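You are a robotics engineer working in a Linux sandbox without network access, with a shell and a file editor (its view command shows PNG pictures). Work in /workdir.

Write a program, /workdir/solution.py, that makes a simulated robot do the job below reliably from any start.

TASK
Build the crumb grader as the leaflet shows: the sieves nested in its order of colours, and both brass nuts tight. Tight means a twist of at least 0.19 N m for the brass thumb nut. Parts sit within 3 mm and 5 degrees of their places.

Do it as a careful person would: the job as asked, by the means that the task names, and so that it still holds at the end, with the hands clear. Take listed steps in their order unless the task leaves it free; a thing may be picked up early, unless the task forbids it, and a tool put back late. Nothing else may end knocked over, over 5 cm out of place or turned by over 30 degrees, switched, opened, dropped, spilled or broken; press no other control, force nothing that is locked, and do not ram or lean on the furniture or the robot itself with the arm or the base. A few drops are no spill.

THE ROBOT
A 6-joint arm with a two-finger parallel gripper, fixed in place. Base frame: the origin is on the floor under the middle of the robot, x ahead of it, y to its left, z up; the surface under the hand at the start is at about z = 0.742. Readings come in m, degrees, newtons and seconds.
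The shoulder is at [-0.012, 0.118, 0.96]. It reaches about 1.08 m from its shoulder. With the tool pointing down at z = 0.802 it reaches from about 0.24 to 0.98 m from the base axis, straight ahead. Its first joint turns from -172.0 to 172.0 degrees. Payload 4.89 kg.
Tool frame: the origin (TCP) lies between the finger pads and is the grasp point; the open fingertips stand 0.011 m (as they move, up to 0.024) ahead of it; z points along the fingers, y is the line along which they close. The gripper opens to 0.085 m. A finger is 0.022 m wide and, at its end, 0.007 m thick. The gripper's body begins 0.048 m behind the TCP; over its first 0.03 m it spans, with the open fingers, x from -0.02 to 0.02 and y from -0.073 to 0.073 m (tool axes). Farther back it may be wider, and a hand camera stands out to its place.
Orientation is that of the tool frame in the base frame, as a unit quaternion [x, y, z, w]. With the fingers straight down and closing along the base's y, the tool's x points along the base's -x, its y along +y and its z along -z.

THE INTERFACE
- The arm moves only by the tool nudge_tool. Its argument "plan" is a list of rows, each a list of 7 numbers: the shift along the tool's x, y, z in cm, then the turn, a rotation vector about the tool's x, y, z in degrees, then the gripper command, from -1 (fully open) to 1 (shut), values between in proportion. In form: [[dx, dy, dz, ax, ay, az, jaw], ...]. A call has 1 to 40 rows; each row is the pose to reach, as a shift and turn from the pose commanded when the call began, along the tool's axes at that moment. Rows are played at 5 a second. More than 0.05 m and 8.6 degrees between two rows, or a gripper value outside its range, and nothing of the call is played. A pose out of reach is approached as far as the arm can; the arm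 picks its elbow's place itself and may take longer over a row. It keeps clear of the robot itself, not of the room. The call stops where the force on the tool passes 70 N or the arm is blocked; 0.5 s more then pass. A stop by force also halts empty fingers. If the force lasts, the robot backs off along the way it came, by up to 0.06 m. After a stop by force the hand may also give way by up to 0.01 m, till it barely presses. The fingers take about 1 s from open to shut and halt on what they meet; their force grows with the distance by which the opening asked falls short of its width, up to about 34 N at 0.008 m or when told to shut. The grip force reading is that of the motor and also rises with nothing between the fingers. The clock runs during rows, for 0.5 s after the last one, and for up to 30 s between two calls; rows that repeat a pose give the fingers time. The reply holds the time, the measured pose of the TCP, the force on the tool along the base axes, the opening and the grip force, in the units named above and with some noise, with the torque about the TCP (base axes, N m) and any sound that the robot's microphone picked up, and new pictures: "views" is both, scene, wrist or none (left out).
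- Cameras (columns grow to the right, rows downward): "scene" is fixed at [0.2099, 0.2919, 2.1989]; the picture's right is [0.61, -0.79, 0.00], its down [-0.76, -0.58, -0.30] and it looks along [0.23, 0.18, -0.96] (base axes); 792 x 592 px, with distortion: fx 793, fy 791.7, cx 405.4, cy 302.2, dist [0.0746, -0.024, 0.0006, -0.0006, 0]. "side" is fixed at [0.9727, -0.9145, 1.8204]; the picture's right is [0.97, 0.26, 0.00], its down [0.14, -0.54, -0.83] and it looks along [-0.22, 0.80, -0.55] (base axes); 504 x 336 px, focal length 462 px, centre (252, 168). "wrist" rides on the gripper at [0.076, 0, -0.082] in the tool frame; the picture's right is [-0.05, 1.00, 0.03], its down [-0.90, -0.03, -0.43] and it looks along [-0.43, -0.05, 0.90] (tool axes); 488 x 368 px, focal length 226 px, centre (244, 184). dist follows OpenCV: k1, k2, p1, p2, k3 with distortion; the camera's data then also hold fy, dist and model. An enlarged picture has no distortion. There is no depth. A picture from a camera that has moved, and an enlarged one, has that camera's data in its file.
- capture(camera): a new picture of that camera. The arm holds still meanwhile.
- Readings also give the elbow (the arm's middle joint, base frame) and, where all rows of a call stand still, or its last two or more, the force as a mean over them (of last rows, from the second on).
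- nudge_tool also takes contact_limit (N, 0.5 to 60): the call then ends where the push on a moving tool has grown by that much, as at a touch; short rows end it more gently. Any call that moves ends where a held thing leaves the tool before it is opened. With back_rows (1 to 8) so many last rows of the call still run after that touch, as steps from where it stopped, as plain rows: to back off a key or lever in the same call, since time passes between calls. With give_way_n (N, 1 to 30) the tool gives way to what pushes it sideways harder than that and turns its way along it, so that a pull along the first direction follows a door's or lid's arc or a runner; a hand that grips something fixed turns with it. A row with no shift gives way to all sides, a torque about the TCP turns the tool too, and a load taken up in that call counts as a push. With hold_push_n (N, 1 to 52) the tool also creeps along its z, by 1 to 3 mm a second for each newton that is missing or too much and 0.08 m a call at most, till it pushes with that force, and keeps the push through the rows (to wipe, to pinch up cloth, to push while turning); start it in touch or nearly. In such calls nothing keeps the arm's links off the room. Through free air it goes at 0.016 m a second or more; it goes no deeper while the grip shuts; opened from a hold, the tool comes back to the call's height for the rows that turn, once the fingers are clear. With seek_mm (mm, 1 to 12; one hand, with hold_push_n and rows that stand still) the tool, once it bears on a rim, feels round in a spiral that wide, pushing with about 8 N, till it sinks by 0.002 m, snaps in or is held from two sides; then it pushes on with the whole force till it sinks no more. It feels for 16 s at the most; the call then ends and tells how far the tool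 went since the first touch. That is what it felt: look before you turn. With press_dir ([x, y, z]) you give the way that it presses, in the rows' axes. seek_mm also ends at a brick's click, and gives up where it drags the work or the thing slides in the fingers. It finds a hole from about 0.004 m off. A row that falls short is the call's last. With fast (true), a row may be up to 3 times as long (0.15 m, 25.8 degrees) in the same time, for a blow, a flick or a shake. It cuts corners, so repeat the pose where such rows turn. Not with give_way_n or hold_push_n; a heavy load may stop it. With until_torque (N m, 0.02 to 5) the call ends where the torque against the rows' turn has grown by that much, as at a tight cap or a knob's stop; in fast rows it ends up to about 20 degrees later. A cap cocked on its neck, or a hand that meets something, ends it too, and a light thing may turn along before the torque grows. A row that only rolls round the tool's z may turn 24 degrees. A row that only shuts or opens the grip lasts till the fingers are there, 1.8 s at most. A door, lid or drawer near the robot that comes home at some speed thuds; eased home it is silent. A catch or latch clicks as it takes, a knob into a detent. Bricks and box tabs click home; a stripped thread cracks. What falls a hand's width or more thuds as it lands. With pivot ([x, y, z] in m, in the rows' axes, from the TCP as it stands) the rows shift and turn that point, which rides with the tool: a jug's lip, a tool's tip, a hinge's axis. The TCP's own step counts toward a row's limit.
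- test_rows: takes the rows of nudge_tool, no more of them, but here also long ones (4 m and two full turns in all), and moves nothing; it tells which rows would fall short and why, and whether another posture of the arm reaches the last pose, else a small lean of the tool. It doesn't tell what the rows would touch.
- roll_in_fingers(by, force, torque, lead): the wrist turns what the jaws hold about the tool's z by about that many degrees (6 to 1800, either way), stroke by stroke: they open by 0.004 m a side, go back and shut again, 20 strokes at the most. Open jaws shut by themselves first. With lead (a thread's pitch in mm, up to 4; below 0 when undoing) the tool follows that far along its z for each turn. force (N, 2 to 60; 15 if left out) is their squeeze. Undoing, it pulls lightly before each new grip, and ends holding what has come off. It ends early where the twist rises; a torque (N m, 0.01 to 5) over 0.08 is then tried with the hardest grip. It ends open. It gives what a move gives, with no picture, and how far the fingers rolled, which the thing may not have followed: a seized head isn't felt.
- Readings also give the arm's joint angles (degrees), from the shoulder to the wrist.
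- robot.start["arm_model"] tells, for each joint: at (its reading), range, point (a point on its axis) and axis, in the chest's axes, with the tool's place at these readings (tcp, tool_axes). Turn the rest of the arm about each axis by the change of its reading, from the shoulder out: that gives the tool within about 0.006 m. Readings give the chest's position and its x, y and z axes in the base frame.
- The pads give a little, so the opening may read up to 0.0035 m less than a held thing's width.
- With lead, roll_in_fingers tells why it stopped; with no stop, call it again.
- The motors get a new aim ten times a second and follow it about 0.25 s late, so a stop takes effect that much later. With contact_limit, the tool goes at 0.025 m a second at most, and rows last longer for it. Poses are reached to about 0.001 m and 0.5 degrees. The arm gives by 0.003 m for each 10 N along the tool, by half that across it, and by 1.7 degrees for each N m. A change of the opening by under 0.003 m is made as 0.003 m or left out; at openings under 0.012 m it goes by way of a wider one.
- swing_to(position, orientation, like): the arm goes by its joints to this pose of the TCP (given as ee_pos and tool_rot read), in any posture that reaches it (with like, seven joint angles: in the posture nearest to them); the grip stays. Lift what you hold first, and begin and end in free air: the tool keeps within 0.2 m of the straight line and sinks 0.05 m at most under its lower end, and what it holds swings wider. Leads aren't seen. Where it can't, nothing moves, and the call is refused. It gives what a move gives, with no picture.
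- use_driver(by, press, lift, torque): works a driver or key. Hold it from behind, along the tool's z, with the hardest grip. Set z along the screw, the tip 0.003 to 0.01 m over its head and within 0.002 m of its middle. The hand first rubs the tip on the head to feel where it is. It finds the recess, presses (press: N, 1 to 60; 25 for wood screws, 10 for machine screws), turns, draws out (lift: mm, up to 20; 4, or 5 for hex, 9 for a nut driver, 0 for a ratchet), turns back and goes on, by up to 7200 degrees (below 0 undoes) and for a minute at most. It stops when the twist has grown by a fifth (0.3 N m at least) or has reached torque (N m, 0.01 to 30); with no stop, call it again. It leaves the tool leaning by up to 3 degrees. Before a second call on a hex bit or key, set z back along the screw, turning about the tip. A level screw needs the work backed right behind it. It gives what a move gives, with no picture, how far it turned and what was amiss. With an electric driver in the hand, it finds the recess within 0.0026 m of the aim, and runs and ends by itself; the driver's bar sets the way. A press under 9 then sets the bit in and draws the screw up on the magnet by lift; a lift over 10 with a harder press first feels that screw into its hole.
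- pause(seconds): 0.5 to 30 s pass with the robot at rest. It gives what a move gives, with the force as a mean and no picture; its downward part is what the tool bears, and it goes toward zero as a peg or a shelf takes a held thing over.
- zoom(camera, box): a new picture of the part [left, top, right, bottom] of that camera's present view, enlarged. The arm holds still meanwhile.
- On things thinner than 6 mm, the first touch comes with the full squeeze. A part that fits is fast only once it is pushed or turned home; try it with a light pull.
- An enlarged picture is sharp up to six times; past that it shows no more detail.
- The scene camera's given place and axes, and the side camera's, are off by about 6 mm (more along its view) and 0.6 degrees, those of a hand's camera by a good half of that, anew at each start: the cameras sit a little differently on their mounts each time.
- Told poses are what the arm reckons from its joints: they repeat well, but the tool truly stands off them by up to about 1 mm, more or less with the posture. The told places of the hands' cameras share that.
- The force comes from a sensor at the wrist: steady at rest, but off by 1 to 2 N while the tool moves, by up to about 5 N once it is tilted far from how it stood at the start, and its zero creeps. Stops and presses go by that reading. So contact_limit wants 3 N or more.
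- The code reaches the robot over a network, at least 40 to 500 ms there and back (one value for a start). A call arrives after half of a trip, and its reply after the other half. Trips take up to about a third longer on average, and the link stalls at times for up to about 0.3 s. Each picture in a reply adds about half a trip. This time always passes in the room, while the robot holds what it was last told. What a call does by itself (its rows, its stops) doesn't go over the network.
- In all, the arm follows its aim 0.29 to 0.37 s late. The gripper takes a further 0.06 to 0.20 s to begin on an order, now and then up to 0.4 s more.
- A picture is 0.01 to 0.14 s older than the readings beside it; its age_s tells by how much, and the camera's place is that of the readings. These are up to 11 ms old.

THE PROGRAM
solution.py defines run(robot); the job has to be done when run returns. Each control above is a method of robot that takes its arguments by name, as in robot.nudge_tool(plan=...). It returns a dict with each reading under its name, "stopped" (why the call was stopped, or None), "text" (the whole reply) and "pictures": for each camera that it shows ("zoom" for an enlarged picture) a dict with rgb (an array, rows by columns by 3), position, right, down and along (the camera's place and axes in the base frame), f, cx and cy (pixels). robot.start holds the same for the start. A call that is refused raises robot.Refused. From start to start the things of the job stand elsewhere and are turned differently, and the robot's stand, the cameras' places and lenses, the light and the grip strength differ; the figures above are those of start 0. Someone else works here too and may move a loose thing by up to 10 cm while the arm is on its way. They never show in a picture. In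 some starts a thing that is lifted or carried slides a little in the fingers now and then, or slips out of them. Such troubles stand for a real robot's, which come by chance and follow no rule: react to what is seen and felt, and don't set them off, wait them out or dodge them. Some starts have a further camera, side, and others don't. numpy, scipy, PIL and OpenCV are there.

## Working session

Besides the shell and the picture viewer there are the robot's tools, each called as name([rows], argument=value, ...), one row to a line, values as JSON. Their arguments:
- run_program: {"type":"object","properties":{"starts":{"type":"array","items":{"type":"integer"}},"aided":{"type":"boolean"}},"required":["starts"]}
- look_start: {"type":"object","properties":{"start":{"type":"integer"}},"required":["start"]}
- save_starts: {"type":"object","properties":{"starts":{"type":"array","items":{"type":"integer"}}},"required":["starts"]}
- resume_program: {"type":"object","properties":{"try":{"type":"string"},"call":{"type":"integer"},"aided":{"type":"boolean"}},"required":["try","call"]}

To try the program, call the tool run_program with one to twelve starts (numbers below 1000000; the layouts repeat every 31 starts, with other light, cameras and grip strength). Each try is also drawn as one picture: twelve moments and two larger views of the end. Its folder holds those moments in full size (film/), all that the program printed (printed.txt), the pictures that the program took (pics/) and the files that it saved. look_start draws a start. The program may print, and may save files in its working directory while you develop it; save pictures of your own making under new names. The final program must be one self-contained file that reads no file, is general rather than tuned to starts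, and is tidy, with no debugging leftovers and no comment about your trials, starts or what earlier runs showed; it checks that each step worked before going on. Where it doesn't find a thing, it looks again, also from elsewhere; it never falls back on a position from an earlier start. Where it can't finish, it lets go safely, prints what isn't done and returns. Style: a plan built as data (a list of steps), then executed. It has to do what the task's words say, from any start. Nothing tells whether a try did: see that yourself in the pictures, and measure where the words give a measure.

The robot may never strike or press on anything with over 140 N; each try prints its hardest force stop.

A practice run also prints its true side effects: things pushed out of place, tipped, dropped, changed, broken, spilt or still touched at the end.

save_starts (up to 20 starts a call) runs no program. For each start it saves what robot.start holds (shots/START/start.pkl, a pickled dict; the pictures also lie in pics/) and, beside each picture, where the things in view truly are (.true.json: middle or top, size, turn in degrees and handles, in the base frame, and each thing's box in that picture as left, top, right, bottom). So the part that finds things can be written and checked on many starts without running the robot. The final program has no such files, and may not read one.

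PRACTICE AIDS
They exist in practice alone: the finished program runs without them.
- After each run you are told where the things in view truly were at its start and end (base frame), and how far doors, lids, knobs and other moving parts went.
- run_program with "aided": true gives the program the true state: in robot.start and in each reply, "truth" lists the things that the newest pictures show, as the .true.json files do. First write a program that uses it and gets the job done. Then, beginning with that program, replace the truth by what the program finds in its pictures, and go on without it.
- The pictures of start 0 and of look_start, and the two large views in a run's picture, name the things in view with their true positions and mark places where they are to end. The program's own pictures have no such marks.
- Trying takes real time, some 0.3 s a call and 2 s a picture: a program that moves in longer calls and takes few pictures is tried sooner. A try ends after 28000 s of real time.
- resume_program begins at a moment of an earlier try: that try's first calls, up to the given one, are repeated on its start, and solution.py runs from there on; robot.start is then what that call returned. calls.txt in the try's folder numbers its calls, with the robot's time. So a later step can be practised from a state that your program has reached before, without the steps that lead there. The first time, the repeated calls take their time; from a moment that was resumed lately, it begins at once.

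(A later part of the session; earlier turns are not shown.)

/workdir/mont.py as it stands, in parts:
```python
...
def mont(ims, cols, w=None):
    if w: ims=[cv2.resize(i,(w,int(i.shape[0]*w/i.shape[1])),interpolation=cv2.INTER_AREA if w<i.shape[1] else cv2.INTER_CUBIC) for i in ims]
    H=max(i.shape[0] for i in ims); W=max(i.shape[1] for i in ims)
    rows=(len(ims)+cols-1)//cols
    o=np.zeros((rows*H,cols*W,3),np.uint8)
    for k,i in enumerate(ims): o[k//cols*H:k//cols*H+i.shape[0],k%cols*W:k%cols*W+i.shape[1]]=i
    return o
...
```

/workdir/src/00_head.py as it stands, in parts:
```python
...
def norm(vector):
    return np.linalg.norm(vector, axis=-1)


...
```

```bash
cd /workdir && sed -n 1400,1878p solution.py
```

```text
                return
        part.fallen = not part.fallen
        raise Trouble(f"the {part.name} is nowhere to be seen")

    def stand_turn(self, since):
        return angle_between(self.stand.pose[:3, 0], since[:3, 0])

    def check_stand(self, search=True):
        """Sees that the stand is where it was measured, and follows it if it is not."""
        stand, seated = self.stand, self.seated
        shape = Stand(1000 * stand.shape.mm, [(part.seat[:3, 3], part.shape) for part in seated])
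        tips = [(x, 0, shape.height) for x in shape.posts]
        pose, share = fit_level(self.screened(self.hand.wrist_view(), stand, *seated), shape, stand.pose)
        if share < 0.6:
            views = (self.screened(view, stand, *seated) for view in (self.hand_views(stand.place) if search else ()))
            pose = next((pose for view in views for pose in find(view, shape, stand.place, 0.15)), None)
            if pose is None:
                raise Trouble("the stand is not to be seen in its place")
            pose = pose @ frame(turn=(0, 0, 180 * (pose[:3, 0] @ stand.pose[:3, 0] < 0)))
        if norm(carry(pose, tips) - carry(stand.pose, tips)).max() > (0.0012 if share > 0.85 else 0.003):
            stand.pose = pose
            for part in seated:
                part.pose = pose @ part.seat


# ---------------------------------------------------------------- handling the parts

def grasps(shape, pose, table):
    """Every (cost, tool pose) that pinches a part; upright ones cost least.

    A nut on its head is taken aslant, so that it can be laid on its side and stood up from there.
    """
    corners = np.array([(x, y * (opening / 2 + 0.007), fingertip(opening))
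                        for opening in (shape.width, shape.gap) for x in (-0.011, 0.011) for y in (-1, 1)])
    leans = 0, 8, -8, 15, -15, 22, -22, 29, -29, 36, 43, -36, -43, 50
    if pose[2, 2] < -0.5:
        pose, leans = pose @ frame((shape.floor + shape.height) * UP, (0, 180, 0)), leans[-3:]
    for cost, place, yaw, tips in shape.holds():
        for lean, tip in itertools.product(leans, tips):
            tool = pointing_down((0, 0, 0), yaw, lean, tip)
            slant = np.hypot(lean, tip)
            tool[2, 3] = max(shape.floor - 0.0001 * slant, 0.0015) - carry(tool, corners[:4])[:, 2].min()
            tool[:2, 3] = place[:2] - tool[:2, 2] * (place[2] - tool[2, 3]) / tool[2, 2]
            tool = pose @ tool
            rise = max(table + 0.0009 - carry(tool, corners)[:, 2].min(), 0)
            effort = slant + abs(lean) / 2 + 20 * (lean != 0) + 3 * max(angle_between(tool[:3, 2], -UP) - 42, 0)
            if rise < 0.007:
                yield cost + effort + round(1000 * rise + 20 * abs(tool[2, 1]), 3), shifted(tool, rise * UP)


def by_its_ends(grip):
    return abs(grip[1, 2]) > 0.8


class Job(Survey):
    def best_grasp(self, part, choices=None):
        """Of the grasps of a part, the best one that the arm has room for; or None."""
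        hand, shape = self.hand, part.shape
        space, roll = self.space(shape.gap, part), hand.angles[5]
        best, least = None, np.inf
        if choices is None:
            choices = [*grasps(shape, part.pose, self.table), *shape.spare_grasps(part.pose)]
        for cost, pose in sorted(choices, key=lambda grasp: grasp[0]):
            if cost > least:
                break
            angles = hand.arm.joints(shifted(pose, part.doubt * unit(pose[:3, 3] - hand.arm.base)))
            if angles is not None:
                approach = [pose @ frame((0, 0, -back)) for back in (0, 0.02, 0.045)]
                room = space.room_at(*approach, shifted(pose, LIFT * UP))
                cost += abs(angles[5] - shape.roll) / 40 + abs(angles[5] - roll) / 60
                cost += 300 * max(0.025 - room, 0) + 8000 * max(0.004 - room, 0)
                if room > -0.002 and cost < least:
                    best, least = pose, cost
        return best

    def close_look(self, part):
        """Measures a part from just short of its grasp, or else from above; False if it isn't there."""
        if part.fallen:
            middle = carry(part.pose, part.shape.height / 2 * UP)
            self.look_down_on(middle, 0.18)
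            if not self.spot(part, self.hand.wrist_view(bounds(part.shape, part.pose, 0.02)), middle, 0.03, 0.002):
                return False
            part.fallen = angle_between(part.pose[:3, 2], UP) > 5 or part.place[2] > self.table + 0.005
        grasp = self.best_grasp(part)
        if grasp is None or not self.travel_to_any(grasp @ frame((ahead, 0, -back)) for back in (0.11, 0.08, 0.14)
                                                   for ahead in (carry(inverse(grasp), part.place)[0] - 0.02, 0)):
            self.look_down_on(part.place, 0.2)
        view = self.hand.wrist_view(bounds(part.shape, part.pose, 0.012))
        return self.measure(part, view) if part.fallen else self.spot(part, view, part.place, 0.025, 0.001)

    def measure(self, part, view):
        """Corrects the pose of a part that need not stand level; False if it isn't there."""
        play = np.array([0.008, 0.008, 0.006, 10, 10, part.shape.play[5]])
        pose, share = fit_loose(self.screened(view, part), part.shape, part.pose, part.pose, play / 8, play)
        if share > 0.55:
            part.pose, part.doubt = pose, 0.001
        return share > 0.55

    def measure_grip(self):
        """Sees how the held part lies in the fingers."""
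        hand, shape = self.hand, self.held.shape
        pose, pinch = hand.pose @ self.grip, hand.pose @ frame((0, 0, fingertip(shape.width) - 0.007))
        if abs(hand.opening - (shape.height if by_its_ends(self.grip) else shape.width)) < 0.007:
            view = self.screened(hand.wrist_view(bounds(shape, pose, 0.008)), self.held)
            pose, share = fit_loose(view, shape, pose, pinch, shape.play / 5, shape.play)
            if share > 0.55:
                self.grip = inverse(hand.pose) @ pose
                return
        raise Trouble(f"the {self.held.name} is not in the fingers as it should be")

    def locate(self, part):
        self.hand.open_to(WIDE_OPEN)
        for _ in range(4):
            if part.pose is not None and self.close_look(part):
                return
            self.search(part)
        raise Trouble(f"the {part.name} could not be measured")

    def free_table(self, places, *without):
        """For places on the table: the gap to the nearest thing, and how far each lies outside the known table."""
        known = cv2.convexHull(np.array(self.ground, np.float32)[:, :2].copy())
        gaps = [solid.distance(carry(inverse(pose), places)) - doubt
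                for pose, solids, doubt in self.bodies(*without) for solid in solids]
        outside = [-cv2.pointPolygonTest(known, tuple(place[:2]), True) for place in places]
        return np.min(gaps, axis=0), np.array(outside)

    def shifts(self, part):
        """Shifts over free table that bring a part to where it can be held well: short ones to the best grip first."""
        fair = [(cost, pose) for cost, pose in grasps(part.shape, part.pose, self.table)
                if part.shape.held_well(inverse(pose) @ part.pose)]
        lengths = 0.04, 0.06, 0.08, 0.11, 0.14, 0.17, 0.21, 0.26
        for limit, length, bearing in itertools.product((0, np.inf), lengths, range(0, 360, 15)):
            way = frame(turn=(0, 0, bearing))[:3, 0]
            swept = [carry(part.pose, part.shape.hull[::2, :3]) + far * way for far in np.arange(length, 0.01, -0.02)]
            free, outside = self.free_table(np.vstack(swept), part)
            moved = [(cost, shifted(pose, (length - 0.02) * way)) for cost, pose in fair if cost <= limit]
            if free.min() > 0.012 and outside.mean() < 0.04 and self.best_grasp(part, moved) is not None:
                yield length * way

    def drags(self, part):
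        """Ways to drag a part with the shut fingertips, roomy ones first: (tool pose at one of its hooks, shift)."""
        space, shifts = self.space(0.001, part), list(self.shifts(part))
        leans = 28, -28, 38, -38, 48, -48, 55
        leant = [pointing_down((0, 0, 0), yaw, lean) for lean in leans for yaw in range(0, 360, 5)]
        on_corner = [tool @ frame((0.011 * np.sign(tool[2, 0]), 0, -fingertip(0))) for tool in leant]
        for room, hook in itertools.product((0.008, 0.003, -0.002), part.shape.hooks):
            tools = [shifted(tool, carry(part.pose, hook)) for tool in on_corner]
            for shift, tool in itertools.product(shifts, [tool for tool in tools if space.room_at(tool) > room]):
                poses = [shifted(tool, fifths / 5 * shift + high * UP) for fifths in range(6) for high in (0, LIFT)]
                if tool[:3, 2] @ unit(shift) < 0.1 and space.room_at(*poses) > room:
                    yield tool, shift

    def drag(self, part, tool, shift):
        """Drags a part by a hole in it or, pressing lightly, by its top."""
        hand = self.hand
        hand.open_to(0)
        self.travel(shifted(tool, LIFT * UP))
        hand.settle(shifted(tool, 0.015 * UP))
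        if hand.feel(tool, 4, 0.002) < 0.003:
            if carry(tool, [(x, 0, fingertip(0)) for x in (-0.011, 0.011)])[:, 2].min() < self.table + 0.007:
                hand.feel(shifted(tool, shift), 10)
            else:
                poses = [hand.pose] * 5 + between(hand.pose, shifted(hand.pose, shift), 0.008)
                hand.play(poses, hold_push_n=7, press_dir=(-tool[2, :3]).tolist())
            part.pose, part.doubt = shifted(part.pose, (hand.pose - tool)[:3, 3] * [1, 1, 0]), 0.006
        hand.move(shifted(hand.pose, LIFT * UP), 0.01)

    def take(self, part):
        hand = self.hand
        for drags_left in (3, 2, 1, 0):
            self.locate(part)
            grasp = self.best_grasp(part)
            awkward = grasp is None or not part.shape.held_well(inverse(grasp) @ part.pose)
            drag = drags_left and awkward and part.shape.hooks and next(self.drags(part), None)
            if not drag:
                break
            self.drag(part, *drag)
        if grasp is None:
            raise Trouble(f"the {part.name} can't be reached")
        hand.open_to(part.shape.gap)
        near = grasp @ frame((0, 0, -0.035))
        self.travel(near)
        hand.move(near)
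        if hand.feel(grasp, 5) > 0.003:
            hand.move(near)
            raise Trouble(f"the fingers met something on their way to the {part.name}")
        hand.settle(grasp)
        hand.open_to(0)
        self.held, self.grip = part, part.shape.squared(inverse(hand.pose) @ part.pose)
        try:
            self.measure_grip()
        except Trouble:
            self.let_go()
            raise
        hand.move(shifted(hand.pose, LIFT * UP), 0.01)

    def can_take_from(self, seat):
        return self.best_grasp(self.held, grasps(self.held.shape, seat, self.table)) is not None

    def placing(self, seats, for_good):
        """Of the (cost, pose) pairs for the held part, the pose that the arm comes down to best; or None."""
        hand, shape = self.hand, self.held.shape
        loaded, bare = self.space(), Space(hand.arm, self.table, self.bodies(), shape.gap)
        best, least = None, np.inf
        for cost, seat in seats:
            tool = seat @ inverse(self.grip)
            angles = hand.arm.joints(tool)
            if angles is not None and cost < least:
                room = min(loaded.room_at(shifted(tool, LIFT * UP)) + 0.01,
                           bare.room_at(tool, tool @ frame((0, 0, -0.04))))
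                cost += abs(angles[5] - hand.angles[5]) / 60 + abs(angles[5] - shape.roll) / 50
                cost += 500 * max(0.02 - room, 0)
                if room > 0.0005 and cost < least and (for_good or self.can_take_from(seat)):
                    best, least = seat, cost
        return best

    def let_go(self):
        hand, part = self.hand, self.held
        part.pose, self.held = hand.pose @ self.grip, None
        hand.open_to(part.shape.gap - 0.004)
        hand.move(hand.pose @ frame((0, 0, -0.04)), 0.01)

    def set_aside(self):
        """Stands the held part on a free patch of table, or lays it there on its side; else it goes back."""
        hand, part = self.hand, self.held
        now, fingers = hand.pose @ self.grip, self.grip[2, :3]
        underside = fingers * [1, 1, 0] if fingers[2] > 0 or by_its_ends(self.grip) else -UP
        righted = frame(turn=Rotation.align_vectors([-UP], [now[:3, :3] @ underside])[0].as_rotvec(degrees=True)) @ now
        rest = resting(part.shape, righted)
        places = np.array([self.middle + [x, y, 0] for x in spread(0.6, 0.02) for y in spread(0.6, 0.02)])
        reach = norm((places - hand.arm.base)[:, :2])
        free, outside = self.free_table(places + 0.008 * UP)
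        free -= part.shape.radius
        costs = 30 * norm(places - now[:3, 3]) + 300 * np.maximum(0.045 - free, 0) + 100 * np.maximum(outside, 0)
        good = np.flatnonzero((reach > 0.42) & (reach < 0.87) & (outside < 0.04) & (free > 0.01))
        seats = [(costs[index] + abs(turn) / 30, frame(places[index], (0, 0, turn)) @ rest)
                 for index in good[costs[good].argsort()[:150]] for turn in (0, 25, -25, 70, -70, 125, -125, 180)]
        seat = self.placing(seats, for_good=False)
        if seat is None:
            seat = part.pose
        self.travel(shifted(seat @ inverse(self.grip), LIFT * UP))
        with contextlib.suppress(Trouble):
            self.measure_grip()
        tool = seat @ inverse(self.grip)
        hand.feel(shifted(tool, 0.008 * UP), 4)
        hand.feel(shifted(tool, -0.002 * UP), 3, 0.0012)
        self.let_go()
        part.pose = seat

    def over_seat(self, height):
        """The tool pose that has the held part so far short of entering its seat."""
        part = self.held
        return shifted(self.stand.pose @ part.seat @ inverse(self.grip), (part.shape.entry + height) * UP)

    def put(self):
        """Carries the held part to its seat and lowers it till it bears there. False if the grip won't do for that."""
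        hand, part = self.hand, self.held
        shape = part.shape
        seats = [(0, self.stand.pose @ part.seat @ frame(turn=(0, 0, turn))) for turn in shape.turns]
        seat = self.placing(seats, for_good=True)
        if seat is None or not shape.held_well(self.grip):
            return False
        part.seat = inverse(self.stand.pose) @ seat
        for stop_short in (True, False):
            self.travel(self.over_seat(0.012), stop_short)
            self.measure_grip()
            if not shape.held_well(self.grip):
                return False
        self.check_stand()
        self.travel(self.over_seat(0.004))
        hand.settle(self.over_seat(0.003))
        hand.feel(self.over_seat(-shape.entry - 0.004), 4, 0.0012)
        if carry(inverse(self.stand.pose @ part.seat) @ hand.pose, self.grip[:3, 3])[2] > shape.fall:
            hand.move(self.over_seat(0.012), 0.004)
            raise Trouble(f"the {part.name} did not go into its seat")
        return True

    def bring(self, part):
        """Ends with the part on its seat, still held. A part that lies badly in the fingers is taken anew."""
        for _ in range(4):
            if not self.held:
                self.take(part)
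            if self.put():
                return
            self.set_aside()
        raise Trouble(f"no good grip on the {part.name} was found")

    def check_seat(self, part):
        part.pose = seat = self.stand.pose @ part.seat
        seen = self.measure(part, self.hand.wrist_view(bounds(part.shape, seat, 0.008)))
        if not seen or norm(part.place - seat[:3, 3]) > 0.003 or angle_between(part.pose[:3, 2], UP) > 4:
            part.fallen = True
            raise Trouble(f"the {part.name} does not sit in its place")

    def stack(self, name, seat):
        part = self.parts[name]
        part.seat = seat
        self.bring(part)
        self.let_go()
        self.check_seat(part)
        part.pose, part.doubt, part.seated = self.stand.pose @ part.seat, 0.0, True

    # ------------------------------------------------------------ the nuts

    def start_nut(self, name, seat):
        """Sets a nut on its post and turns it under a light push till a light pull shows that the thread has taken."""
        hand, part = self.hand, self.parts[name]
        part.seat = seat
        self.bring(part)
        post, turn = hand.pose @ self.grip, min(240, 160 - hand.angles[5])
        poses = [post @ frame(turn=(0, 0, -angle)) @ inverse(self.grip) for angle in np.arange(0, turn, 7.5)]
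        stopped = hand.play(poses, hold_push_n=4)
        pressed = hand.pose
        hand.move(shifted(pressed, 0.0035 * UP), 0.001)
        if stopped or hand.pose[2, 3] - pressed[2, 3] > 0.0012:
            hand.move(self.over_seat(0.012), 0.004)
            raise Trouble(f"the {name} did not take its thread")
        self.held, part.doubt, part.seated = None, 0.0, True
        self.sink(part, part.shape.lead * turn / 360)
        hand.open_to(part.shape.gap)

    def sink(self, part, depth):
        part.seat = shifted(part.seat, -depth * UP)
        part.pose = self.stand.pose @ part.seat

    def gauge(self, part):
        """Sees how high a nut stands on its post."""
        self.check_stand()
        self.check_seat(part)
        self.sink(part, self.table + part.seat[2, 3] - part.place[2])

    def straddle(self, part, roll):
        """Brings the open fingers round a nut on its post, upright and with the wrist rolled so far."""
        hand, shape = self.hand, part.shape

        def round_it(roll, above=0.0):
            place = part.place + (shape.floor + fingertip(shape.width) + 0.003 + above) * UP
            bearing = heading(place - hand.arm.base) + 170
            return pointing_down(place, bearing + hand.arm.joints(pointing_down(place, bearing))[5] - roll)

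        def away():
            return norm((hand.pose - round_it(0))[:3, 3])

        if away() > 0.008:
            hand.open_to(shape.gap)
            hand.move(shifted(hand.pose, max((round_it(0, 0.035) - hand.pose)[2, 3], 0) * UP))
            self.travel(round_it(np.clip(hand.angles[5], -150, 150), 0.035))
            self.check_stand()
            if away() > 0.04 or hand.feel(round_it(hand.angles[5]), 5) > 0.003:
                raise Trouble(f"the fingers did not get round the {part.name}")
        hand.move(round_it(hand.angles[5]))
        hand.roll(roll - hand.angles[5])
        hand.settle(round_it(roll))

    def pinch(self, part, force):
        """Shuts the fingers on a nut step by step till they press with the force, or as hard as they can."""
        hand, width = self.hand, part.shape.width
        for opening in (width - 0.003, width - 0.0062, 0):
            if opening < hand.asked and hand.reading["grasp_force"] < force:
                hand.open_to(opening)
        if abs(hand.opening - width) > 0.005:
            raise Trouble(f"the {part.name} is not between the fingers")

    def run_down(self, name, height):
        """Turns a nut down to a height on its post, or till it is snug on the bar."""
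        hand, part, bar = self.hand, self.parts[name], self.parts["clamp bar"]
        lead, stopped = part.shape.lead, None
        for _ in range(16):
            self.straddle(part, -150)
            self.gauge(part)
            left = (part.seat[2, 3] - height) / lead * 360
            if left < 90 or (stopped and part.place[2] < bar.place[2] + bar.shape.height + 0.0015):
                return
            self.pinch(part, 15)
            stopped = hand.roll(min(left, 300), lead, 20 if left > 900 else 10, until_torque=0.1)
            self.sink(part, lead * (hand.angles[5] + 150) / 360)
            hand.open_to(part.shape.gap)
        raise Trouble(f"the {name} does not go down its post")

    def tighten(self, name):
        """Turns a snug nut in short strokes till the wrist feels well over the twist asked for at their ends.

        The stand is loose: the hand bears down on it meanwhile, and stops where it is seen to turn along.
        A hard grip shakes it, so the grip grows only with the twist and the number of strokes.
        """
        hand, part = self.hand, self.parts[name]
        self.straddle(part, -150)
        idle, before, twists = hand.reading["torque"][2], self.stand.pose, [0.0]
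        self.pinch(part, 15)
        hand.bear_down(0.007)
        for stroke in range(28):
            self.pinch(part, 80 * max(twists) + stroke)
            hand.roll(10, part.shape.lead, 6)
            twists.append(hand.reading["torque"][2] - idle)
            self.check_stand(search=False)
            firm = min(twists[-2:]) > 1.8 * TIGHT or twists[-1] > 2.8 * TIGHT
            if firm or self.stand_turn(before) > 4 or self.stand_turn(self.home) > 18:
                break
        hand.open_to(part.shape.gap)
        if max(twists) < 1.25 * TIGHT:
            raise Trouble(f"the {name} is not tight")

    # ------------------------------------------------------------ when a step fails, and at the end

    def recover(self):
        """Gets the hand empty and into free air."""
        hand, part = self.hand, self.held
        if part:
            part.fallen = True
            hand.open_to(0)
            if hand.opening > max(part.shape.width - 0.02, 0.001):
                return self.set_aside()
            pose, self.held = hand.pose @ self.grip, None
            part.pose, part.doubt = frame((*pose[:2, 3], self.table), (0, 0, heading(pose[:3, 0]))), 0.006
        elif hand.asked < hand.opening - 0.001:
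            hand.open_to(hand.opening + 0.015)
        hand.feel(hand.pose @ frame((0, 0, -0.03)), 8)

    def withdraw(self):
        hand = self.hand
        if self.held:
            self.set_aside()
        hand.feel(hand.pose @ frame((0, 0, -0.04)), 8)
        next(self.overviews(), None)


# ---------------------------------------------------------------- the plan
# A step is (what it is called, the method of Job that does and checks it, its arguments).

TRIES = 6

SURVEY = [
    ("find the stand and the leaflet", Job.find_stand_and_leaflet),
    ("measure the stand", Job.calibrate),
    ("align the scene camera", Job.align_scene),
    ("find the parts", Job.find_parts),
    ("read the leaflet", Job.read_leaflet),
]


def assembly(order, mm):
    """Both nuts are run down before either is tightened: one alone would lever the bar off the other post."""
    names = ["pan", *(f"{colour} sieve" for colour in order), "lid", "clamp bar"]
    seats = [frame((0, 0, height * mm)) for height in (18, 42, 66, 90, 114, 138, 148)]
    return [(f"seat the {name}", Job.stack, name, seat) for name, seat in zip(names, seats)] + [
        ("start the first nut", Job.start_nut, "first nut", frame((70 * mm, 0, 165 * mm))),
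        ("run the first nut down to near the bar", Job.run_down, "first nut", 158.8 * mm),
        ("start the second nut", Job.start_nut, "second nut", frame((-70 * mm, 0, 165 * mm))),
        ("run the second nut down to near the bar", Job.run_down, "second nut", 158.2 * mm),
        ("turn the first nut till it is snug", Job.run_down, "first nut", 156 * mm),
        ("turn the second nut till it is snug", Job.run_down, "second nut", 156 * mm),
        ("tighten the second nut", Job.tighten, "second nut"),
        ("tighten the first nut", Job.tighten, "first nut"),
        ("try the second nut again", Job.tighten, "second nut"),
    ]


def execute(job, plan, failures):
    """Takes the steps in their order; returns those that are not done."""
    for index, (title, action, *arguments) in enumerate(plan):
        for _ in range(TRIES):
            try:
                action(job, *arguments)
                break
            except failures as failure:
                print(f"{title}: {failure}")
                with contextlib.suppress(*failures):
                    job.recover()
        else:
            return [step[0] for step in plan[index:]]
    return []


def run(robot):
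    job, failures = Job(robot), (Trouble, robot.Refused)
    undone = execute(job, SURVEY, failures)
    undone += ["build the grader"] if undone else execute(job, assembly(job.order, job.stand.shape.mm), failures)
    undone += execute(job, [("take the hand clear", Job.withdraw)], failures)
    print("Not done: " + "; ".join(undone) if undone else "The grader is built and both nuts are tight.")
```

run_program(starts=[775025,775026,775001,775003,775007,775013,775030,775006,775011,775014,775020,775028])

```text
start 775025: the program ran to its end; ended at 973 s after 498 calls; force stops 0; side effects: none; picture: runs/050_start775025/film.png
truly, at the start (base frame, m): sieve stand middle [0.52, 0.509, 0.827], turned 139.0 degrees; bottom pan middle [0.28, 0.491, 0.76], turned 152.0 degrees; blue sieve middle [0.797, 0.375, 0.76], turned -128.0 degrees; green sieve middle [0.558, 0.135, 0.76], turned 5.0 degrees; yellow sieve middle [0.635, 0.317, 0.76], turned 117.0 degrees; red sieve middle [0.074, 0.734, 0.76], turned 58.0 degrees; sieve lid middle [0.344, 0.688, 0.76], turned -137.0 degrees; clamp bar middle [0.399, 0.883, 0.749], turned 137.0 degrees; brass thumb nut middle [0.459, 0.243, 0.754], turned -99.0 degrees; brass thumb nut middle [0.674, 0.4, 0.754], turned -140.0 degrees
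truly, at the end (base frame, m): sieve stand middle [0.519, 0.508, 0.827], turned 139.0 degrees; bottom pan middle [0.52, 0.508, 0.777], turned 81.0 degrees; blue sieve middle [0.52, 0.508, 0.801], turned -168.0 degrees; green sieve middle [0.519, 0.509, 0.825], turned 13.0 degrees; yellow sieve middle [0.52, 0.509, 0.848], turned 116.0 degrees; red sieve middle [0.52, 0.508, 0.872], turned 7.0 degrees; sieve lid middle [0.52, 0.508, 0.896], turned -158.0 degrees; clamp bar middle [0.519, 0.509, 0.895], turned 139.0 degrees; brass thumb nut middle [0.467, 0.553, 0.909], turned -151.0 degrees; brass thumb nut middle [0.572, 0.463, 0.909], turned 89.0 degrees
seat the yellow sieve: the yellow sieve is not in the fingers as it should be
The grader is built and both nuts are tight.

start 775026: the program ran to its end; ended at 977 s after 493 calls; force stops 0; side effects: none; picture: runs/050_start775026/film.png
truly, at the start (base frame, m): sieve stand middle [0.716, -0.349, 0.82], turned -162.0 degrees; bottom pan middle [0.571, 0.153, 0.756], turned 108.0 degrees; blue sieve middle [0.562, -0.079, 0.756], turned 100.0 degrees; green sieve middle [0.858, -0.18, 0.756], turned 92.0 degrees; yellow sieve middle [0.713, -0.51, 0.756], turned -104.0 degrees; red sieve middle [0.899, -0.57, 0.756], turned 48.0 degrees; sieve lid middle [0.665, -0.668, 0.756], turned -165.0 degrees; clamp bar middle [0.642, -0.875, 0.745], turned 102.0 degrees; brass thumb nut middle [0.691, 0.078, 0.75], turned 110.0 degrees; brass thumb nut middle [0.44, -0.077, 0.75], turned 83.0 degrees; grader leaflet middle [0.463, -0.443, 0.874], turned 95.0 degrees
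truly, at the end (base frame, m): sieve stand middle [0.717, -0.349, 0.82], turned -162.0 degrees; bottom pan middle [0.716, -0.35, 0.773], turned 118.0 degrees; blue sieve middle [0.716, -0.351, 0.796], turned 118.0 degrees; green sieve middle [0.716, -0.35, 0.818], turned 80.0 degrees; yellow sieve middle [0.716, -0.35, 0.841], turned -105.0 degrees; red sieve middle [0.716, -0.35, 0.864], turned 127.0 degrees; sieve lid middle [0.716, -0.35, 0.888], turned -146.0 degrees; clamp bar middle [0.716, -0.35, 0.887], turned -162.0 degrees; brass thumb nut middle [0.78, -0.328, 0.901], turned -107.0 degrees; brass thumb nut middle [0.653, -0.37, 0.901], turned -113.0 degrees
The grader is built and both nuts are tight.

start 775001: the program ran to its end; ended at 819 s after 454 calls; force stops 0; side effects: none; picture: runs/050_start775001/film.png
truly, at the start (base frame, m): sieve stand middle [0.423, 0.481, 0.821], turned -164.0 degrees; bottom pan middle [0.421, 0.232, 0.758], turned -105.0 degrees; blue sieve middle [0.264, 0.586, 0.758], turned -62.0 degrees; green sieve middle [0.655, -0.017, 0.758], turned 98.0 degrees; yellow sieve middle [0.467, 0.85, 0.758], turned 154.0 degrees; red sieve middle [0.751, 0.18, 0.758], turned 15.0 degrees; sieve lid middle [0.136, 0.689, 0.759], turned -127.0 degrees; clamp bar middle [0.367, 0.722, 0.748], turned -121.0 degrees; brass thumb nut middle [0.648, 0.232, 0.753], turned 133.0 degrees; brass thumb nut middle [0.853, 0.435, 0.753], turned -74.0 degrees
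truly, at the end (base frame, m): sieve stand middle [0.423, 0.481, 0.821], turned -164.0 degrees; bottom pan middle [0.423, 0.481, 0.775], turned -98.0 degrees; blue sieve middle [0.423, 0.481, 0.797], turned -97.0 degrees; green sieve middle [0.422, 0.48, 0.82], turned 154.0 degrees; yellow sieve middle [0.422, 0.48, 0.842], turned 99.0 degrees; red sieve middle [0.423, 0.481, 0.864], turned 51.0 degrees; sieve lid middle [0.423, 0.482, 0.887], turned -161.0 degrees; clamp bar middle [0.422, 0.481, 0.886], turned -164.0 degrees; brass thumb nut middle [0.36, 0.463, 0.899], turned 157.0 degrees; brass thumb nut middle [0.485, 0.499, 0.9], turned 56.0 degrees
The grader is built and both nuts are tight.

start 775003: the program ran to its end; ended at 1118 s after 589 calls; force stops 0; side effects: none; picture: runs/050_start775003/film.png
truly, at the start (base frame, m): sieve stand middle [0.206, 0.508, 0.83], turned 152.0 degrees; bottom pan middle [-0.045, 0.771, 0.762], turned 145.0 degrees; blue sieve middle [0.809, 0.126, 0.762], turned -8.0 degrees; green sieve middle [0.643, 0.306, 0.762], turned -173.0 degrees; yellow sieve middle [0.11, 0.709, 0.762], turned -140.0 degrees; red sieve middle [0.474, 0.516, 0.762], turned -121.0 degrees; sieve lid middle [0.336, 0.657, 0.763], turned -58.0 degrees; clamp bar middle [0.244, 0.942, 0.752], turned 158.0 degrees; brass thumb nut middle [0.774, 0.537, 0.756], turned 19.0 degrees; brass thumb nut middle [0.771, 0.427, 0.756], turned 165.0 degrees
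truly, at the end (base frame, m): sieve stand middle [0.206, 0.508, 0.83], turned 152.0 degrees; bottom pan middle [0.205, 0.507, 0.78], turned -163.0 degrees; blue sieve middle [0.207, 0.507, 0.804], turned 84.0 degrees; green sieve middle [0.206, 0.508, 0.828], turned -93.0 degrees; yellow sieve middle [0.207, 0.508, 0.852], turned 172.0 degrees; red sieve middle [0.206, 0.509, 0.876], turned -79.0 degrees; sieve lid middle [0.206, 0.508, 0.9], turned -56.0 degrees; clamp bar middle [0.206, 0.508, 0.899], turned 152.0 degrees; brass thumb nut middle [0.268, 0.475, 0.914], turned 35.0 degrees; brass thumb nut middle [0.144, 0.541, 0.914], turned -164.0 degrees
seat the pan: the pan is not in the fingers as it should be
start the second nut: there is no clear way
start the second nut: stopped in row 5: the held thing left the tool; the commanded pose is now the measured one
The grader is built and both nuts are tight.

start 775007: the program ran to its end; ended at 1001 s after 524 calls; force stops 0; side effects: none; picture: runs/050_start775007/film.png
truly, at the start (base frame, m): sieve stand middle [0.768, 0.06, 0.828], turned -84.0 degrees; bottom pan middle [0.909, -0.098, 0.762], turned -177.0 degrees; blue sieve middle [0.74, 0.493, 0.762], turned -75.0 degrees; green sieve middle [1.023, -0.432, 0.762], turned 79.0 degrees; yellow sieve middle [0.786, -0.302, 0.762], turned 55.0 degrees; red sieve middle [0.859, 0.292, 0.762], turned 97.0 degrees; sieve lid middle [0.706, 0.219, 0.763], turned -78.0 degrees; clamp bar middle [0.998, 0.276, 0.752], turned -122.0 degrees; brass thumb nut middle [0.942, 0.112, 0.756], turned 132.0 degrees; brass thumb nut middle [0.887, -0.441, 0.756], turned -33.0 degrees
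truly, at the end (base frame, m): sieve stand middle [0.768, 0.06, 0.828], turned -84.0 degrees; bottom pan middle [0.768, 0.06, 0.78], turned 112.0 degrees; blue sieve middle [0.768, 0.059, 0.803], turned -140.0 degrees; green sieve middle [0.768, 0.06, 0.826], turned 145.0 degrees; yellow sieve middle [0.768, 0.059, 0.849], turned 60.0 degrees; red sieve middle [0.768, 0.06, 0.873], turned 53.0 degrees; sieve lid middle [0.768, 0.059, 0.896], turned -92.0 degrees; clamp bar middle [0.768, 0.06, 0.895], turned -84.0 degrees; brass thumb nut middle [0.775, -0.008, 0.909], turned 127.0 degrees; brass thumb nut middle [0.761, 0.127, 0.909], turned 41.0 degrees
seat the pan: the pan is not in the fingers as it should be
seat the clamp bar: the clamp bar does not sit in its place
The grader is built and both nuts are tight.

start 775013: the program ran to its end; ended at 958 s after 506 calls; force stops 0; side effects: none; picture: runs/050_start775013/film.png
truly, at the start (base frame, m): sieve stand middle [0.463, 0.523, 0.817], turned -29.0 degrees; bottom pan middle [0.674, 0.164, 0.754], turned -19.0 degrees; blue sieve middle [0.927, 0.313, 0.754], turned -130.0 degrees; green sieve middle [0.05, 0.77, 0.754], turned 13.0 degrees; yellow sieve middle [0.323, 0.86, 0.754], turned 37.0 degrees; red sieve middle [0.356, 0.672, 0.754], turned 173.0 degrees; sieve lid middle [0.581, 0.315, 0.754], turned -90.0 degrees; clamp bar middle [0.378, 0.941, 0.744], turned -40.0 degrees; brass thumb nut middle [0.527, 0.623, 0.748], turned -159.0 degrees; brass thumb nut middle [0.803, 0.495, 0.748], turned -84.0 degrees
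truly, at the end (base frame, m): sieve stand middle [0.463, 0.523, 0.817], turned -29.0 degrees; bottom pan middle [0.464, 0.523, 0.77], turned -38.0 degrees; blue sieve middle [0.464, 0.523, 0.793], turned -149.0 degrees; green sieve middle [0.464, 0.523, 0.816], turned -37.0 degrees; yellow sieve middle [0.464, 0.524, 0.838], turned 9.0 degrees; red sieve middle [0.464, 0.523, 0.861], turned 141.0 degrees; sieve lid middle [0.464, 0.523, 0.884], turned -69.0 degrees; clamp bar middle [0.464, 0.524, 0.883], turned -29.0 degrees; brass thumb nut middle [0.406, 0.555, 0.897], turned 164.0 degrees; brass thumb nut middle [0.521, 0.491, 0.896], turned -171.0 degrees
The grader is built and both nuts are tight.

start 775030: the program ran to its end; ended at 1250 s after 563 calls; force stops 0; side effects: none; picture: runs/050_start775030/film.png
truly, at the start (base frame, m): sieve stand middle [0.501, 0.415, 0.812], turned -113.0 degrees; bottom pan middle [0.759, 0.093, 0.747], turned 34.0 degrees; blue sieve middle [0.37, 0.55, 0.747], turned -100.0 degrees; green sieve middle [0.243, 0.803, 0.747], turned -155.0 degrees; yellow sieve middle [0.022, 0.686, 0.747], turned 71.0 degrees; red sieve middle [0.699, 0.324, 0.747], turned 15.0 degrees; sieve lid middle [0.59, 0.229, 0.748], turned -136.0 degrees; clamp bar middle [0.465, 0.887, 0.737], turned 100.0 degrees; brass thumb nut middle [0.879, 0.401, 0.742], turned -22.0 degrees; brass thumb nut middle [0.978, 0.328, 0.742], turned -127.0 degrees
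truly, at the end (base frame, m): sieve stand middle [0.499, 0.417, 0.812], turned -122.0 degrees; bottom pan middle [0.5, 0.417, 0.764], turned 83.0 degrees; blue sieve middle [0.5, 0.417, 0.787], turned -132.0 degrees; green sieve middle [0.499, 0.416, 0.81], turned 164.0 degrees; yellow sieve middle [0.5, 0.417, 0.832], turned 9.0 degrees; red sieve middle [0.499, 0.417, 0.855], turned 28.0 degrees; sieve lid middle [0.499, 0.417, 0.878], turned -126.0 degrees; clamp bar middle [0.499, 0.417, 0.877], turned 58.0 degrees; brass thumb nut middle [0.464, 0.36, 0.891], turned 11.0 degrees; brass thumb nut middle [0.534, 0.473, 0.891], turned -58.0 degrees
seat the red sieve: stopped in row 4: the held thing left the tool; the commanded pose is now the measured one
seat the lid: stopped in row 4: the held thing left the tool; the commanded pose is now the measured one
The grader is built and both nuts are tight.

start 775006: the program ran to its end; ended at 943 s after 511 calls; force stops 0; side effects: none; picture: runs/050_start775006/film.png
truly, at the start (base frame, m): sieve stand middle [0.733, 0.101, 0.83], turned 82.0 degrees; bottom pan middle [0.697, -0.085, 0.764], turned -98.0 degrees; blue sieve middle [0.549, -0.142, 0.764], turned -68.0 degrees; green sieve middle [0.573, 0.187, 0.764], turned 69.0 degrees; yellow sieve middle [0.624, 0.57, 0.764], turned 173.0 degrees; red sieve middle [0.742, 0.355, 0.764], turned 123.0 degrees; sieve lid middle [0.691, -0.353, 0.764], turned 30.0 degrees; clamp bar middle [0.799, 0.502, 0.754], turned -28.0 degrees; brass thumb nut middle [0.867, -0.368, 0.758], turned 20.0 degrees; brass thumb nut middle [0.805, -0.061, 0.758], turned 45.0 degrees
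truly, at the end (base frame, m): sieve stand middle [0.733, 0.101, 0.83], turned 82.0 degrees; bottom pan middle [0.734, 0.101, 0.781], turned -156.0 degrees; blue sieve middle [0.734, 0.101, 0.805], turned -86.0 degrees; green sieve middle [0.733, 0.101, 0.828], turned 100.0 degrees; yellow sieve middle [0.734, 0.101, 0.852], turned 156.0 degrees; red sieve middle [0.734, 0.101, 0.875], turned 125.0 degrees; sieve lid middle [0.734, 0.101, 0.899], turned 62.0 degrees; clamp bar middle [0.734, 0.1, 0.898], turned -98.0 degrees; brass thumb nut middle [0.743, 0.169, 0.913], turned 77.0 degrees; brass thumb nut middle [0.723, 0.033, 0.912], turned -79.0 degrees
The grader is built and both nuts are tight.

start 775011: the program ran to its end; ended at 941 s after 447 calls; force stops 0; side effects: none; picture: runs/050_start775011/film.png
truly, at the start (base frame, m): sieve stand middle [0.529, 0.095, 0.825], turned -91.0 degrees; bottom pan middle [0.662, 0.13, 0.759], turned 163.0 degrees; blue sieve middle [0.643, -0.251, 0.759], turned -164.0 degrees; green sieve middle [0.441, -0.283, 0.759], turned 1.0 degrees; yellow sieve middle [0.496, 0.487, 0.759], turned 10.0 degrees; red sieve middle [0.701, 0.524, 0.759], turned 50.0 degrees; sieve lid middle [0.598, -0.075, 0.759], turned 18.0 degrees; clamp bar middle [0.711, 0.316, 0.748], turned -79.0 degrees; brass thumb nut middle [0.909, -0.304, 0.753], turned 124.0 degrees; brass thumb nut middle [0.806, -0.19, 0.753], turned 37.0 degrees
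truly, at the end (base frame, m): sieve stand middle [0.529, 0.095, 0.825], turned -91.0 degrees; bottom pan middle [0.529, 0.095, 0.776], turned 82.0 degrees; blue sieve middle [0.529, 0.095, 0.799], turned -175.0 degrees; green sieve middle [0.528, 0.095, 0.823], turned 20.0 degrees; yellow sieve middle [0.529, 0.095, 0.846], turned -51.0 degrees; red sieve middle [0.529, 0.095, 0.87], turned -11.0 degrees; sieve lid middle [0.529, 0.095, 0.894], turned 37.0 degrees; clamp bar middle [0.529, 0.095, 0.893], turned -91.0 degrees; brass thumb nut middle [0.53, 0.164, 0.907], turned -98.0 degrees; brass thumb nut middle [0.527, 0.027, 0.907], turned 95.0 degrees
The grader is built and both nuts are tight.

start 775014: the program ran to its end; ended at 1114 s after 528 calls; force stops 0; side effects: none; picture: runs/050_start775014/film.png
truly, at the start (base frame, m): sieve stand middle [0.537, 0.411, 0.826], turned -31.0 degrees; bottom pan middle [0.247, 0.658, 0.761], turned -128.0 degrees; blue sieve middle [0.769, 0.059, 0.761], turned 108.0 degrees; green sieve middle [0.868, 0.224, 0.761], turned -25.0 degrees; yellow sieve middle [0.637, 0.225, 0.761], turned 149.0 degrees; red sieve middle [0.347, 0.492, 0.761], turned -35.0 degrees; sieve lid middle [0.268, 0.819, 0.761], turned -42.0 degrees; clamp bar middle [0.476, 0.826, 0.751], turned -162.0 degrees; brass thumb nut middle [0.616, 0.114, 0.755], turned -95.0 degrees; brass thumb nut middle [0.975, 0.158, 0.755], turned -70.0 degrees
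truly, at the end (base frame, m): sieve stand middle [0.537, 0.411, 0.826], turned -31.0 degrees; bottom pan middle [0.538, 0.411, 0.778], turned 131.0 degrees; blue sieve middle [0.537, 0.412, 0.801], turned 106.0 degrees; green sieve middle [0.538, 0.411, 0.824], turned -6.0 degrees; yellow sieve middle [0.538, 0.411, 0.847], turned 157.0 degrees; red sieve middle [0.539, 0.411, 0.871], turned -48.0 degrees; sieve lid middle [0.538, 0.411, 0.894], turned -74.0 degrees; clamp bar middle [0.538, 0.411, 0.893], turned 148.0 degrees; brass thumb nut middle [0.595, 0.376, 0.907], turned 111.0 degrees; brass thumb nut middle [0.48, 0.446, 0.907], turned 172.0 degrees
seat the pan: the pan is not in the fingers as it should be
The grader is built and both nuts are tight.

start 775020: the program ran to its end; ended at 1029 s after 480 calls; force stops 0; side effects: none; picture: runs/050_start775020/film.png
truly, at the start (base frame, m): sieve stand middle [0.46, 0.498, 0.816], turned -138.0 degrees; bottom pan middle [0.636, 0.447, 0.752], turned -37.0 degrees; blue sieve middle [0.054, 0.775, 0.752], turned 90.0 degrees; green sieve middle [0.71, 0.258, 0.752], turned -6.0 degrees; yellow sieve middle [0.871, 0.193, 0.752], turned 52.0 degrees; red sieve middle [0.414, 0.668, 0.752], turned 19.0 degrees; sieve lid middle [0.21, 0.539, 0.752], turned 46.0 degrees; clamp bar middle [0.279, 0.801, 0.742], turned 92.0 degrees; brass thumb nut middle [0.581, 0.363, 0.746], turned -142.0 degrees; brass thumb nut middle [0.804, 0.47, 0.746], turned 0.0 degrees
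truly, at the end (base frame, m): sieve stand middle [0.46, 0.498, 0.816], turned -138.0 degrees; bottom pan middle [0.461, 0.498, 0.769], turned -26.0 degrees; blue sieve middle [0.461, 0.498, 0.792], turned 52.0 degrees; green sieve middle [0.462, 0.499, 0.815], turned 28.0 degrees; yellow sieve middle [0.461, 0.499, 0.837], turned 86.0 degrees; red sieve middle [0.461, 0.499, 0.86], turned 1.0 degrees; sieve lid middle [0.46, 0.499, 0.884], turned 28.0 degrees; clamp bar middle [0.46, 0.498, 0.883], turned 42.0 degrees; brass thumb nut middle [0.41, 0.453, 0.897], turned 147.0 degrees; brass thumb nut middle [0.51, 0.543, 0.897], turned -101.0 degrees
seat the yellow sieve: the yellow sieve is not in the fingers as it should be
The grader is built and both nuts are tight.

start 775028: the program ran to its end; ended at 1115 s after 535 calls; force stops 0; side effects: none; picture: runs/050_start775028/film.png
truly, at the start (base frame, m): sieve stand middle [0.517, 0.526, 0.818], turned 136.0 degrees; bottom pan middle [0.868, 0.13, 0.751], turned -87.0 degrees; blue sieve middle [0.266, 0.671, 0.751], turned -42.0 degrees; green sieve middle [0.496, 0.231, 0.751], turned -111.0 degrees; yellow sieve middle [0.35, 0.418, 0.751], turned 40.0 degrees; red sieve middle [0.738, 0.28, 0.751], turned 36.0 degrees; sieve lid middle [0.108, 0.821, 0.752], turned -116.0 degrees; clamp bar middle [0.426, 0.859, 0.741], turned 0.0 degrees; brass thumb nut middle [0.873, 0.423, 0.745], turned -143.0 degrees; brass thumb nut middle [0.768, 0.202, 0.745], turned 166.0 degrees
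truly, at the end (base frame, m): sieve stand middle [0.517, 0.526, 0.818], turned 136.0 degrees; bottom pan middle [0.517, 0.526, 0.769], turned -121.0 degrees; blue sieve middle [0.517, 0.526, 0.793], turned -95.0 degrees; green sieve middle [0.517, 0.526, 0.816], turned -114.0 degrees; yellow sieve middle [0.517, 0.526, 0.84], turned 6.0 degrees; red sieve middle [0.517, 0.526, 0.864], turned 43.0 degrees; sieve lid middle [0.516, 0.526, 0.888], turned -148.0 degrees; clamp bar middle [0.516, 0.526, 0.887], turned -43.0 degrees; brass thumb nut middle [0.467, 0.574, 0.901], turned -167.0 degrees; brass thumb nut middle [0.567, 0.478, 0.901], turned 140.0 degrees
seat the lid: stopped in row 6: the held thing left the tool; the commanded pose is now the measured one
seat the clamp bar: stopped in row 7: the held thing left the tool; the commanded pose is now the measured one
The grader is built and both nuts are tight.
```

```bash
cd /workdir && cp solution.py good_050.py && ls runs/050_start775007 runs/050_start775007/film && ls runs/050_start775007/pics | head -40 && ls runs/050_start775007/pics | wc -l && head -5 runs/050_start775007/calls.txt && tail -5 runs/050_start775007/calls.txt && cat mont.py && for d in runs/050_*; do echo $d; cat $d/printed.txt | cut -c1-200; done
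```

```text
runs/050_start775007:
calls.txt
film
film.png
pics
printed.txt
solution.py

runs/050_start775007/film:
00_0s.png
01_43s.png
02_83s.png
03_108s.png
04_164s.png
05_245s.png
06_351s.png
07_486s.png
08_669s.png
09_782s.png
10_916s.png
11_1001s.png
000_scene.json
000_scene.png
000_side.json
000_side.png
000_wrist.json
000_wrist.png
003_scene.json
003_scene.png
005_scene.json
005_scene.png
008_zoom.json
008_zoom.png
010_zoom.json
010_zoom.png
013_zoom.json
013_zoom.png
015_zoom.json
015_zoom.png
018_zoom.json
018_zoom.png
020_zoom.json
020_zoom.png
023_zoom.json
023_zoom.png
025_zoom.json
025_zoom.png
028_scene.json
028_scene.png
030_scene.json
030_scene.png
031_zoom.json
031_zoom.png
036_zoom.json
036_zoom.png
046_zoom.json
046_zoom.png
054_zoom.json
054_zoom.png
055_wrist.json
055_wrist.png
278
1 1.8 s nudge_tool
2 4.5 s nudge_tool
3 4.6 s capture
4 8.7 s nudge_tool
5 8.7 s capture
520 989.5 s capture
521 992.2 s nudge_tool
522 995.4 s nudge_tool
523 1001.2 s nudge_tool
524 1001.3 s capture
import sys, cv2, numpy as np
def mont(ims, cols, w=None):
    if w: ims=[cv2.resize(i,(w,int(i.shape[0]*w/i.shape[1])),interpolation=cv2.INTER_AREA if w<i.shape[1] else cv2.INTER_CUBIC) for i in ims]
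    H=max(i.shape[0] for i in ims); W=max(i.shape[1] for i in ims)
    rows=(len(ims)+cols-1)//cols
    o=np.zeros((rows*H,cols*W,3),np.uint8)
    for k,i in enumerate(ims): o[k//cols*H:k//cols*H+i.shape[0],k%cols*W:k%cols*W+i.shape[1]]=i
    return o
if __name__=='__main__':
    out,cols,w=sys.argv[1],int(sys.argv[2]),int(sys.argv[3])
    cv2.imwrite(out,mont([cv2.imread(f) for f in sys.argv[4:]],cols,w or None))
runs/050_start775001
The grader is built and both nuts are tight.
runs/050_start775003
seat the pan: the pan is not in the fingers as it should be
start the second nut: there is no clear way
start the second nut: stopped in row 5: the held thing left the tool; the commanded pose is now the measured one
The grader is built and both nuts are tight.
runs/050_start775006
The grader is built and both nuts are tight.
runs/050_start775007
seat the pan: the pan is not in the fingers as it should be
seat the clamp bar: the clamp bar does not sit in its place
The grader is built and both nuts are tight.
runs/050_start775011
The grader is built and both nuts are tight.
runs/050_start775013
The grader is built and both nuts are tight.
runs/050_start775014
seat the pan: the pan is not in the fingers as it should be
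The grader is built and both nuts are tight.
runs/050_start775020
seat the yellow sieve: the yellow sieve is not in the fingers as it should be
The grader is built and both nuts are tight.
runs/050_start775025
seat the yellow sieve: the yellow sieve is not in the fingers as it should be
The grader is built and both nuts are tight.
runs/050_start775026
The grader is built and both nuts are tight.
runs/050_start775028
seat the lid: stopped in row 6: the held thing left the tool; the commanded pose is now the measured one
seat the clamp bar: stopped in row 7: the held thing left the tool; the commanded pose is now the measured one
The grader is built and both nuts are tight.
runs/050_start775030
seat the red sieve: stopped in row 4: the held thing left the tool; the commanded pose is now the measured one
seat the lid: stopped in row 4: the held thing left the tool; the commanded pose is now the measured one
The grader is built and both nuts are tight.
```

View /workdir/runs/050_start775007/film.png

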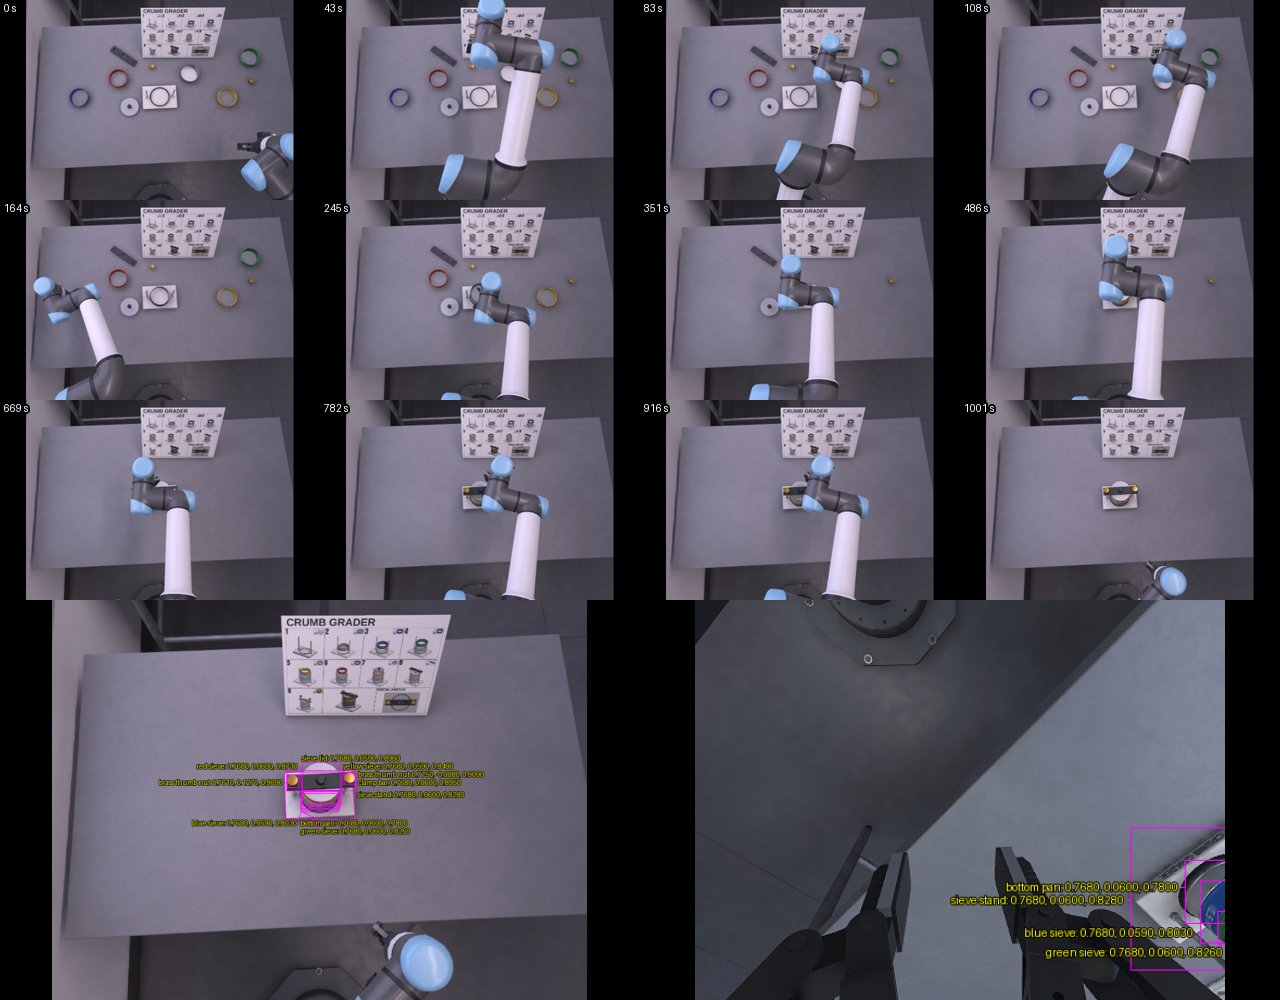

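```bash
cd /workdir && cat > fin.py <<'EOF'
import glob, json, cv2, numpy as np, os
from mont import mont
leaf=[];end=[]
for d in sorted(glob.glob('runs/050_*')):
    sc=json.load(open(d+'/pics/000_scene.json'))
    zs=sorted(glob.glob(d+'/pics/*_zoom.json'))
    L=[z for z in zs if np.linalg.norm(np.array(json.load(open(z))['position'])-sc['position'])<0.01]
    im=cv2.imread(L[-1].replace('.json','.png')); im=cv2.resize(im,(480,360)); cv2.putText(im,d[-6:],(5,350),0,.8,(0,0,255),2); leaf.append(im)
    w=sorted(glob.glob(d+'/pics/*_wrist.png'))[-1]
    im=cv2.imread(w); cv2.putText(im,d[-6:],(5,25),0,.8,(0,0,255),2); end.append(im)
cv2.imwrite('fin_leaf.png',mont(leaf,4)); cv2.imwrite('fin_end.png',mont(end,4,440))
EOF
python3 fin.py; ls runs/050_start775007/pics/*.png | sed 's/.*\///;s/.png//' | tr '\n' ' '
```

```text
000_scene 000_side 000_wrist 003_scene 005_scene 008_zoom 010_zoom 013_zoom 015_zoom 018_zoom 020_zoom 023_zoom 025_zoom 028_scene 030_scene 031_zoom 036_zoom 046_zoom 054_zoom 055_wrist 057_zoom 066_zoom 070_zoom 073_zoom 074_wrist 082_zoom 086_zoom 094_zoom 098_zoom 100_zoom 101_wrist 109_zoom 113_zoom 121_zoom 125_zoom 131_zoom 132_wrist 138_zoom 142_zoom 149_zoom 153_zoom 158_zoom 159_wrist 167_zoom 171_zoom 180_zoom 184_zoom 186_zoom 187_wrist 194_zoom 197_zoom 205_zoom 208_zoom 210_zoom 211_wrist 218_zoom 221_zoom 231_zoom 241_zoom 244_zoom 247_zoom 248_wrist 254_zoom 258_zoom 261_zoom 268_zoom 270_zoom 272_zoom 273_wrist 281_zoom 284_zoom 291_zoom 294_zoom 302_zoom 309_zoom 313_zoom 317_zoom 318_wrist 330_wrist 331_zoom 338_wrist 339_zoom 349_wrist 350_zoom 357_wrist 358_zoom 367_wrist 368_zoom 376_wrist 377_zoom 380_zoom 388_zoom 391_zoom 393_zoom 394_wrist 405_wrist 406_zoom 416_wrist 417_zoom 425_wrist 426_zoom 433_wrist 434_zoom 441_wrist 442_zoom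 451_wrist 452_zoom 459_wrist 460_zoom 464_wrist 469_wrist 470_zoom 478_wrist 479_zoom 486_wrist 487_zoom 491_wrist 495_wrist 496_zoom 505_wrist 506_zoom 513_wrist 515_wrist 517_wrist 519_wrist 521_wrist 523_wrist 525_wrist 528_wrist 533_wrist 541_wrist 543_wrist 546_wrist 549_wrist 555_wrist 564_wrist 566_wrist 569_wrist 573_scene 
```

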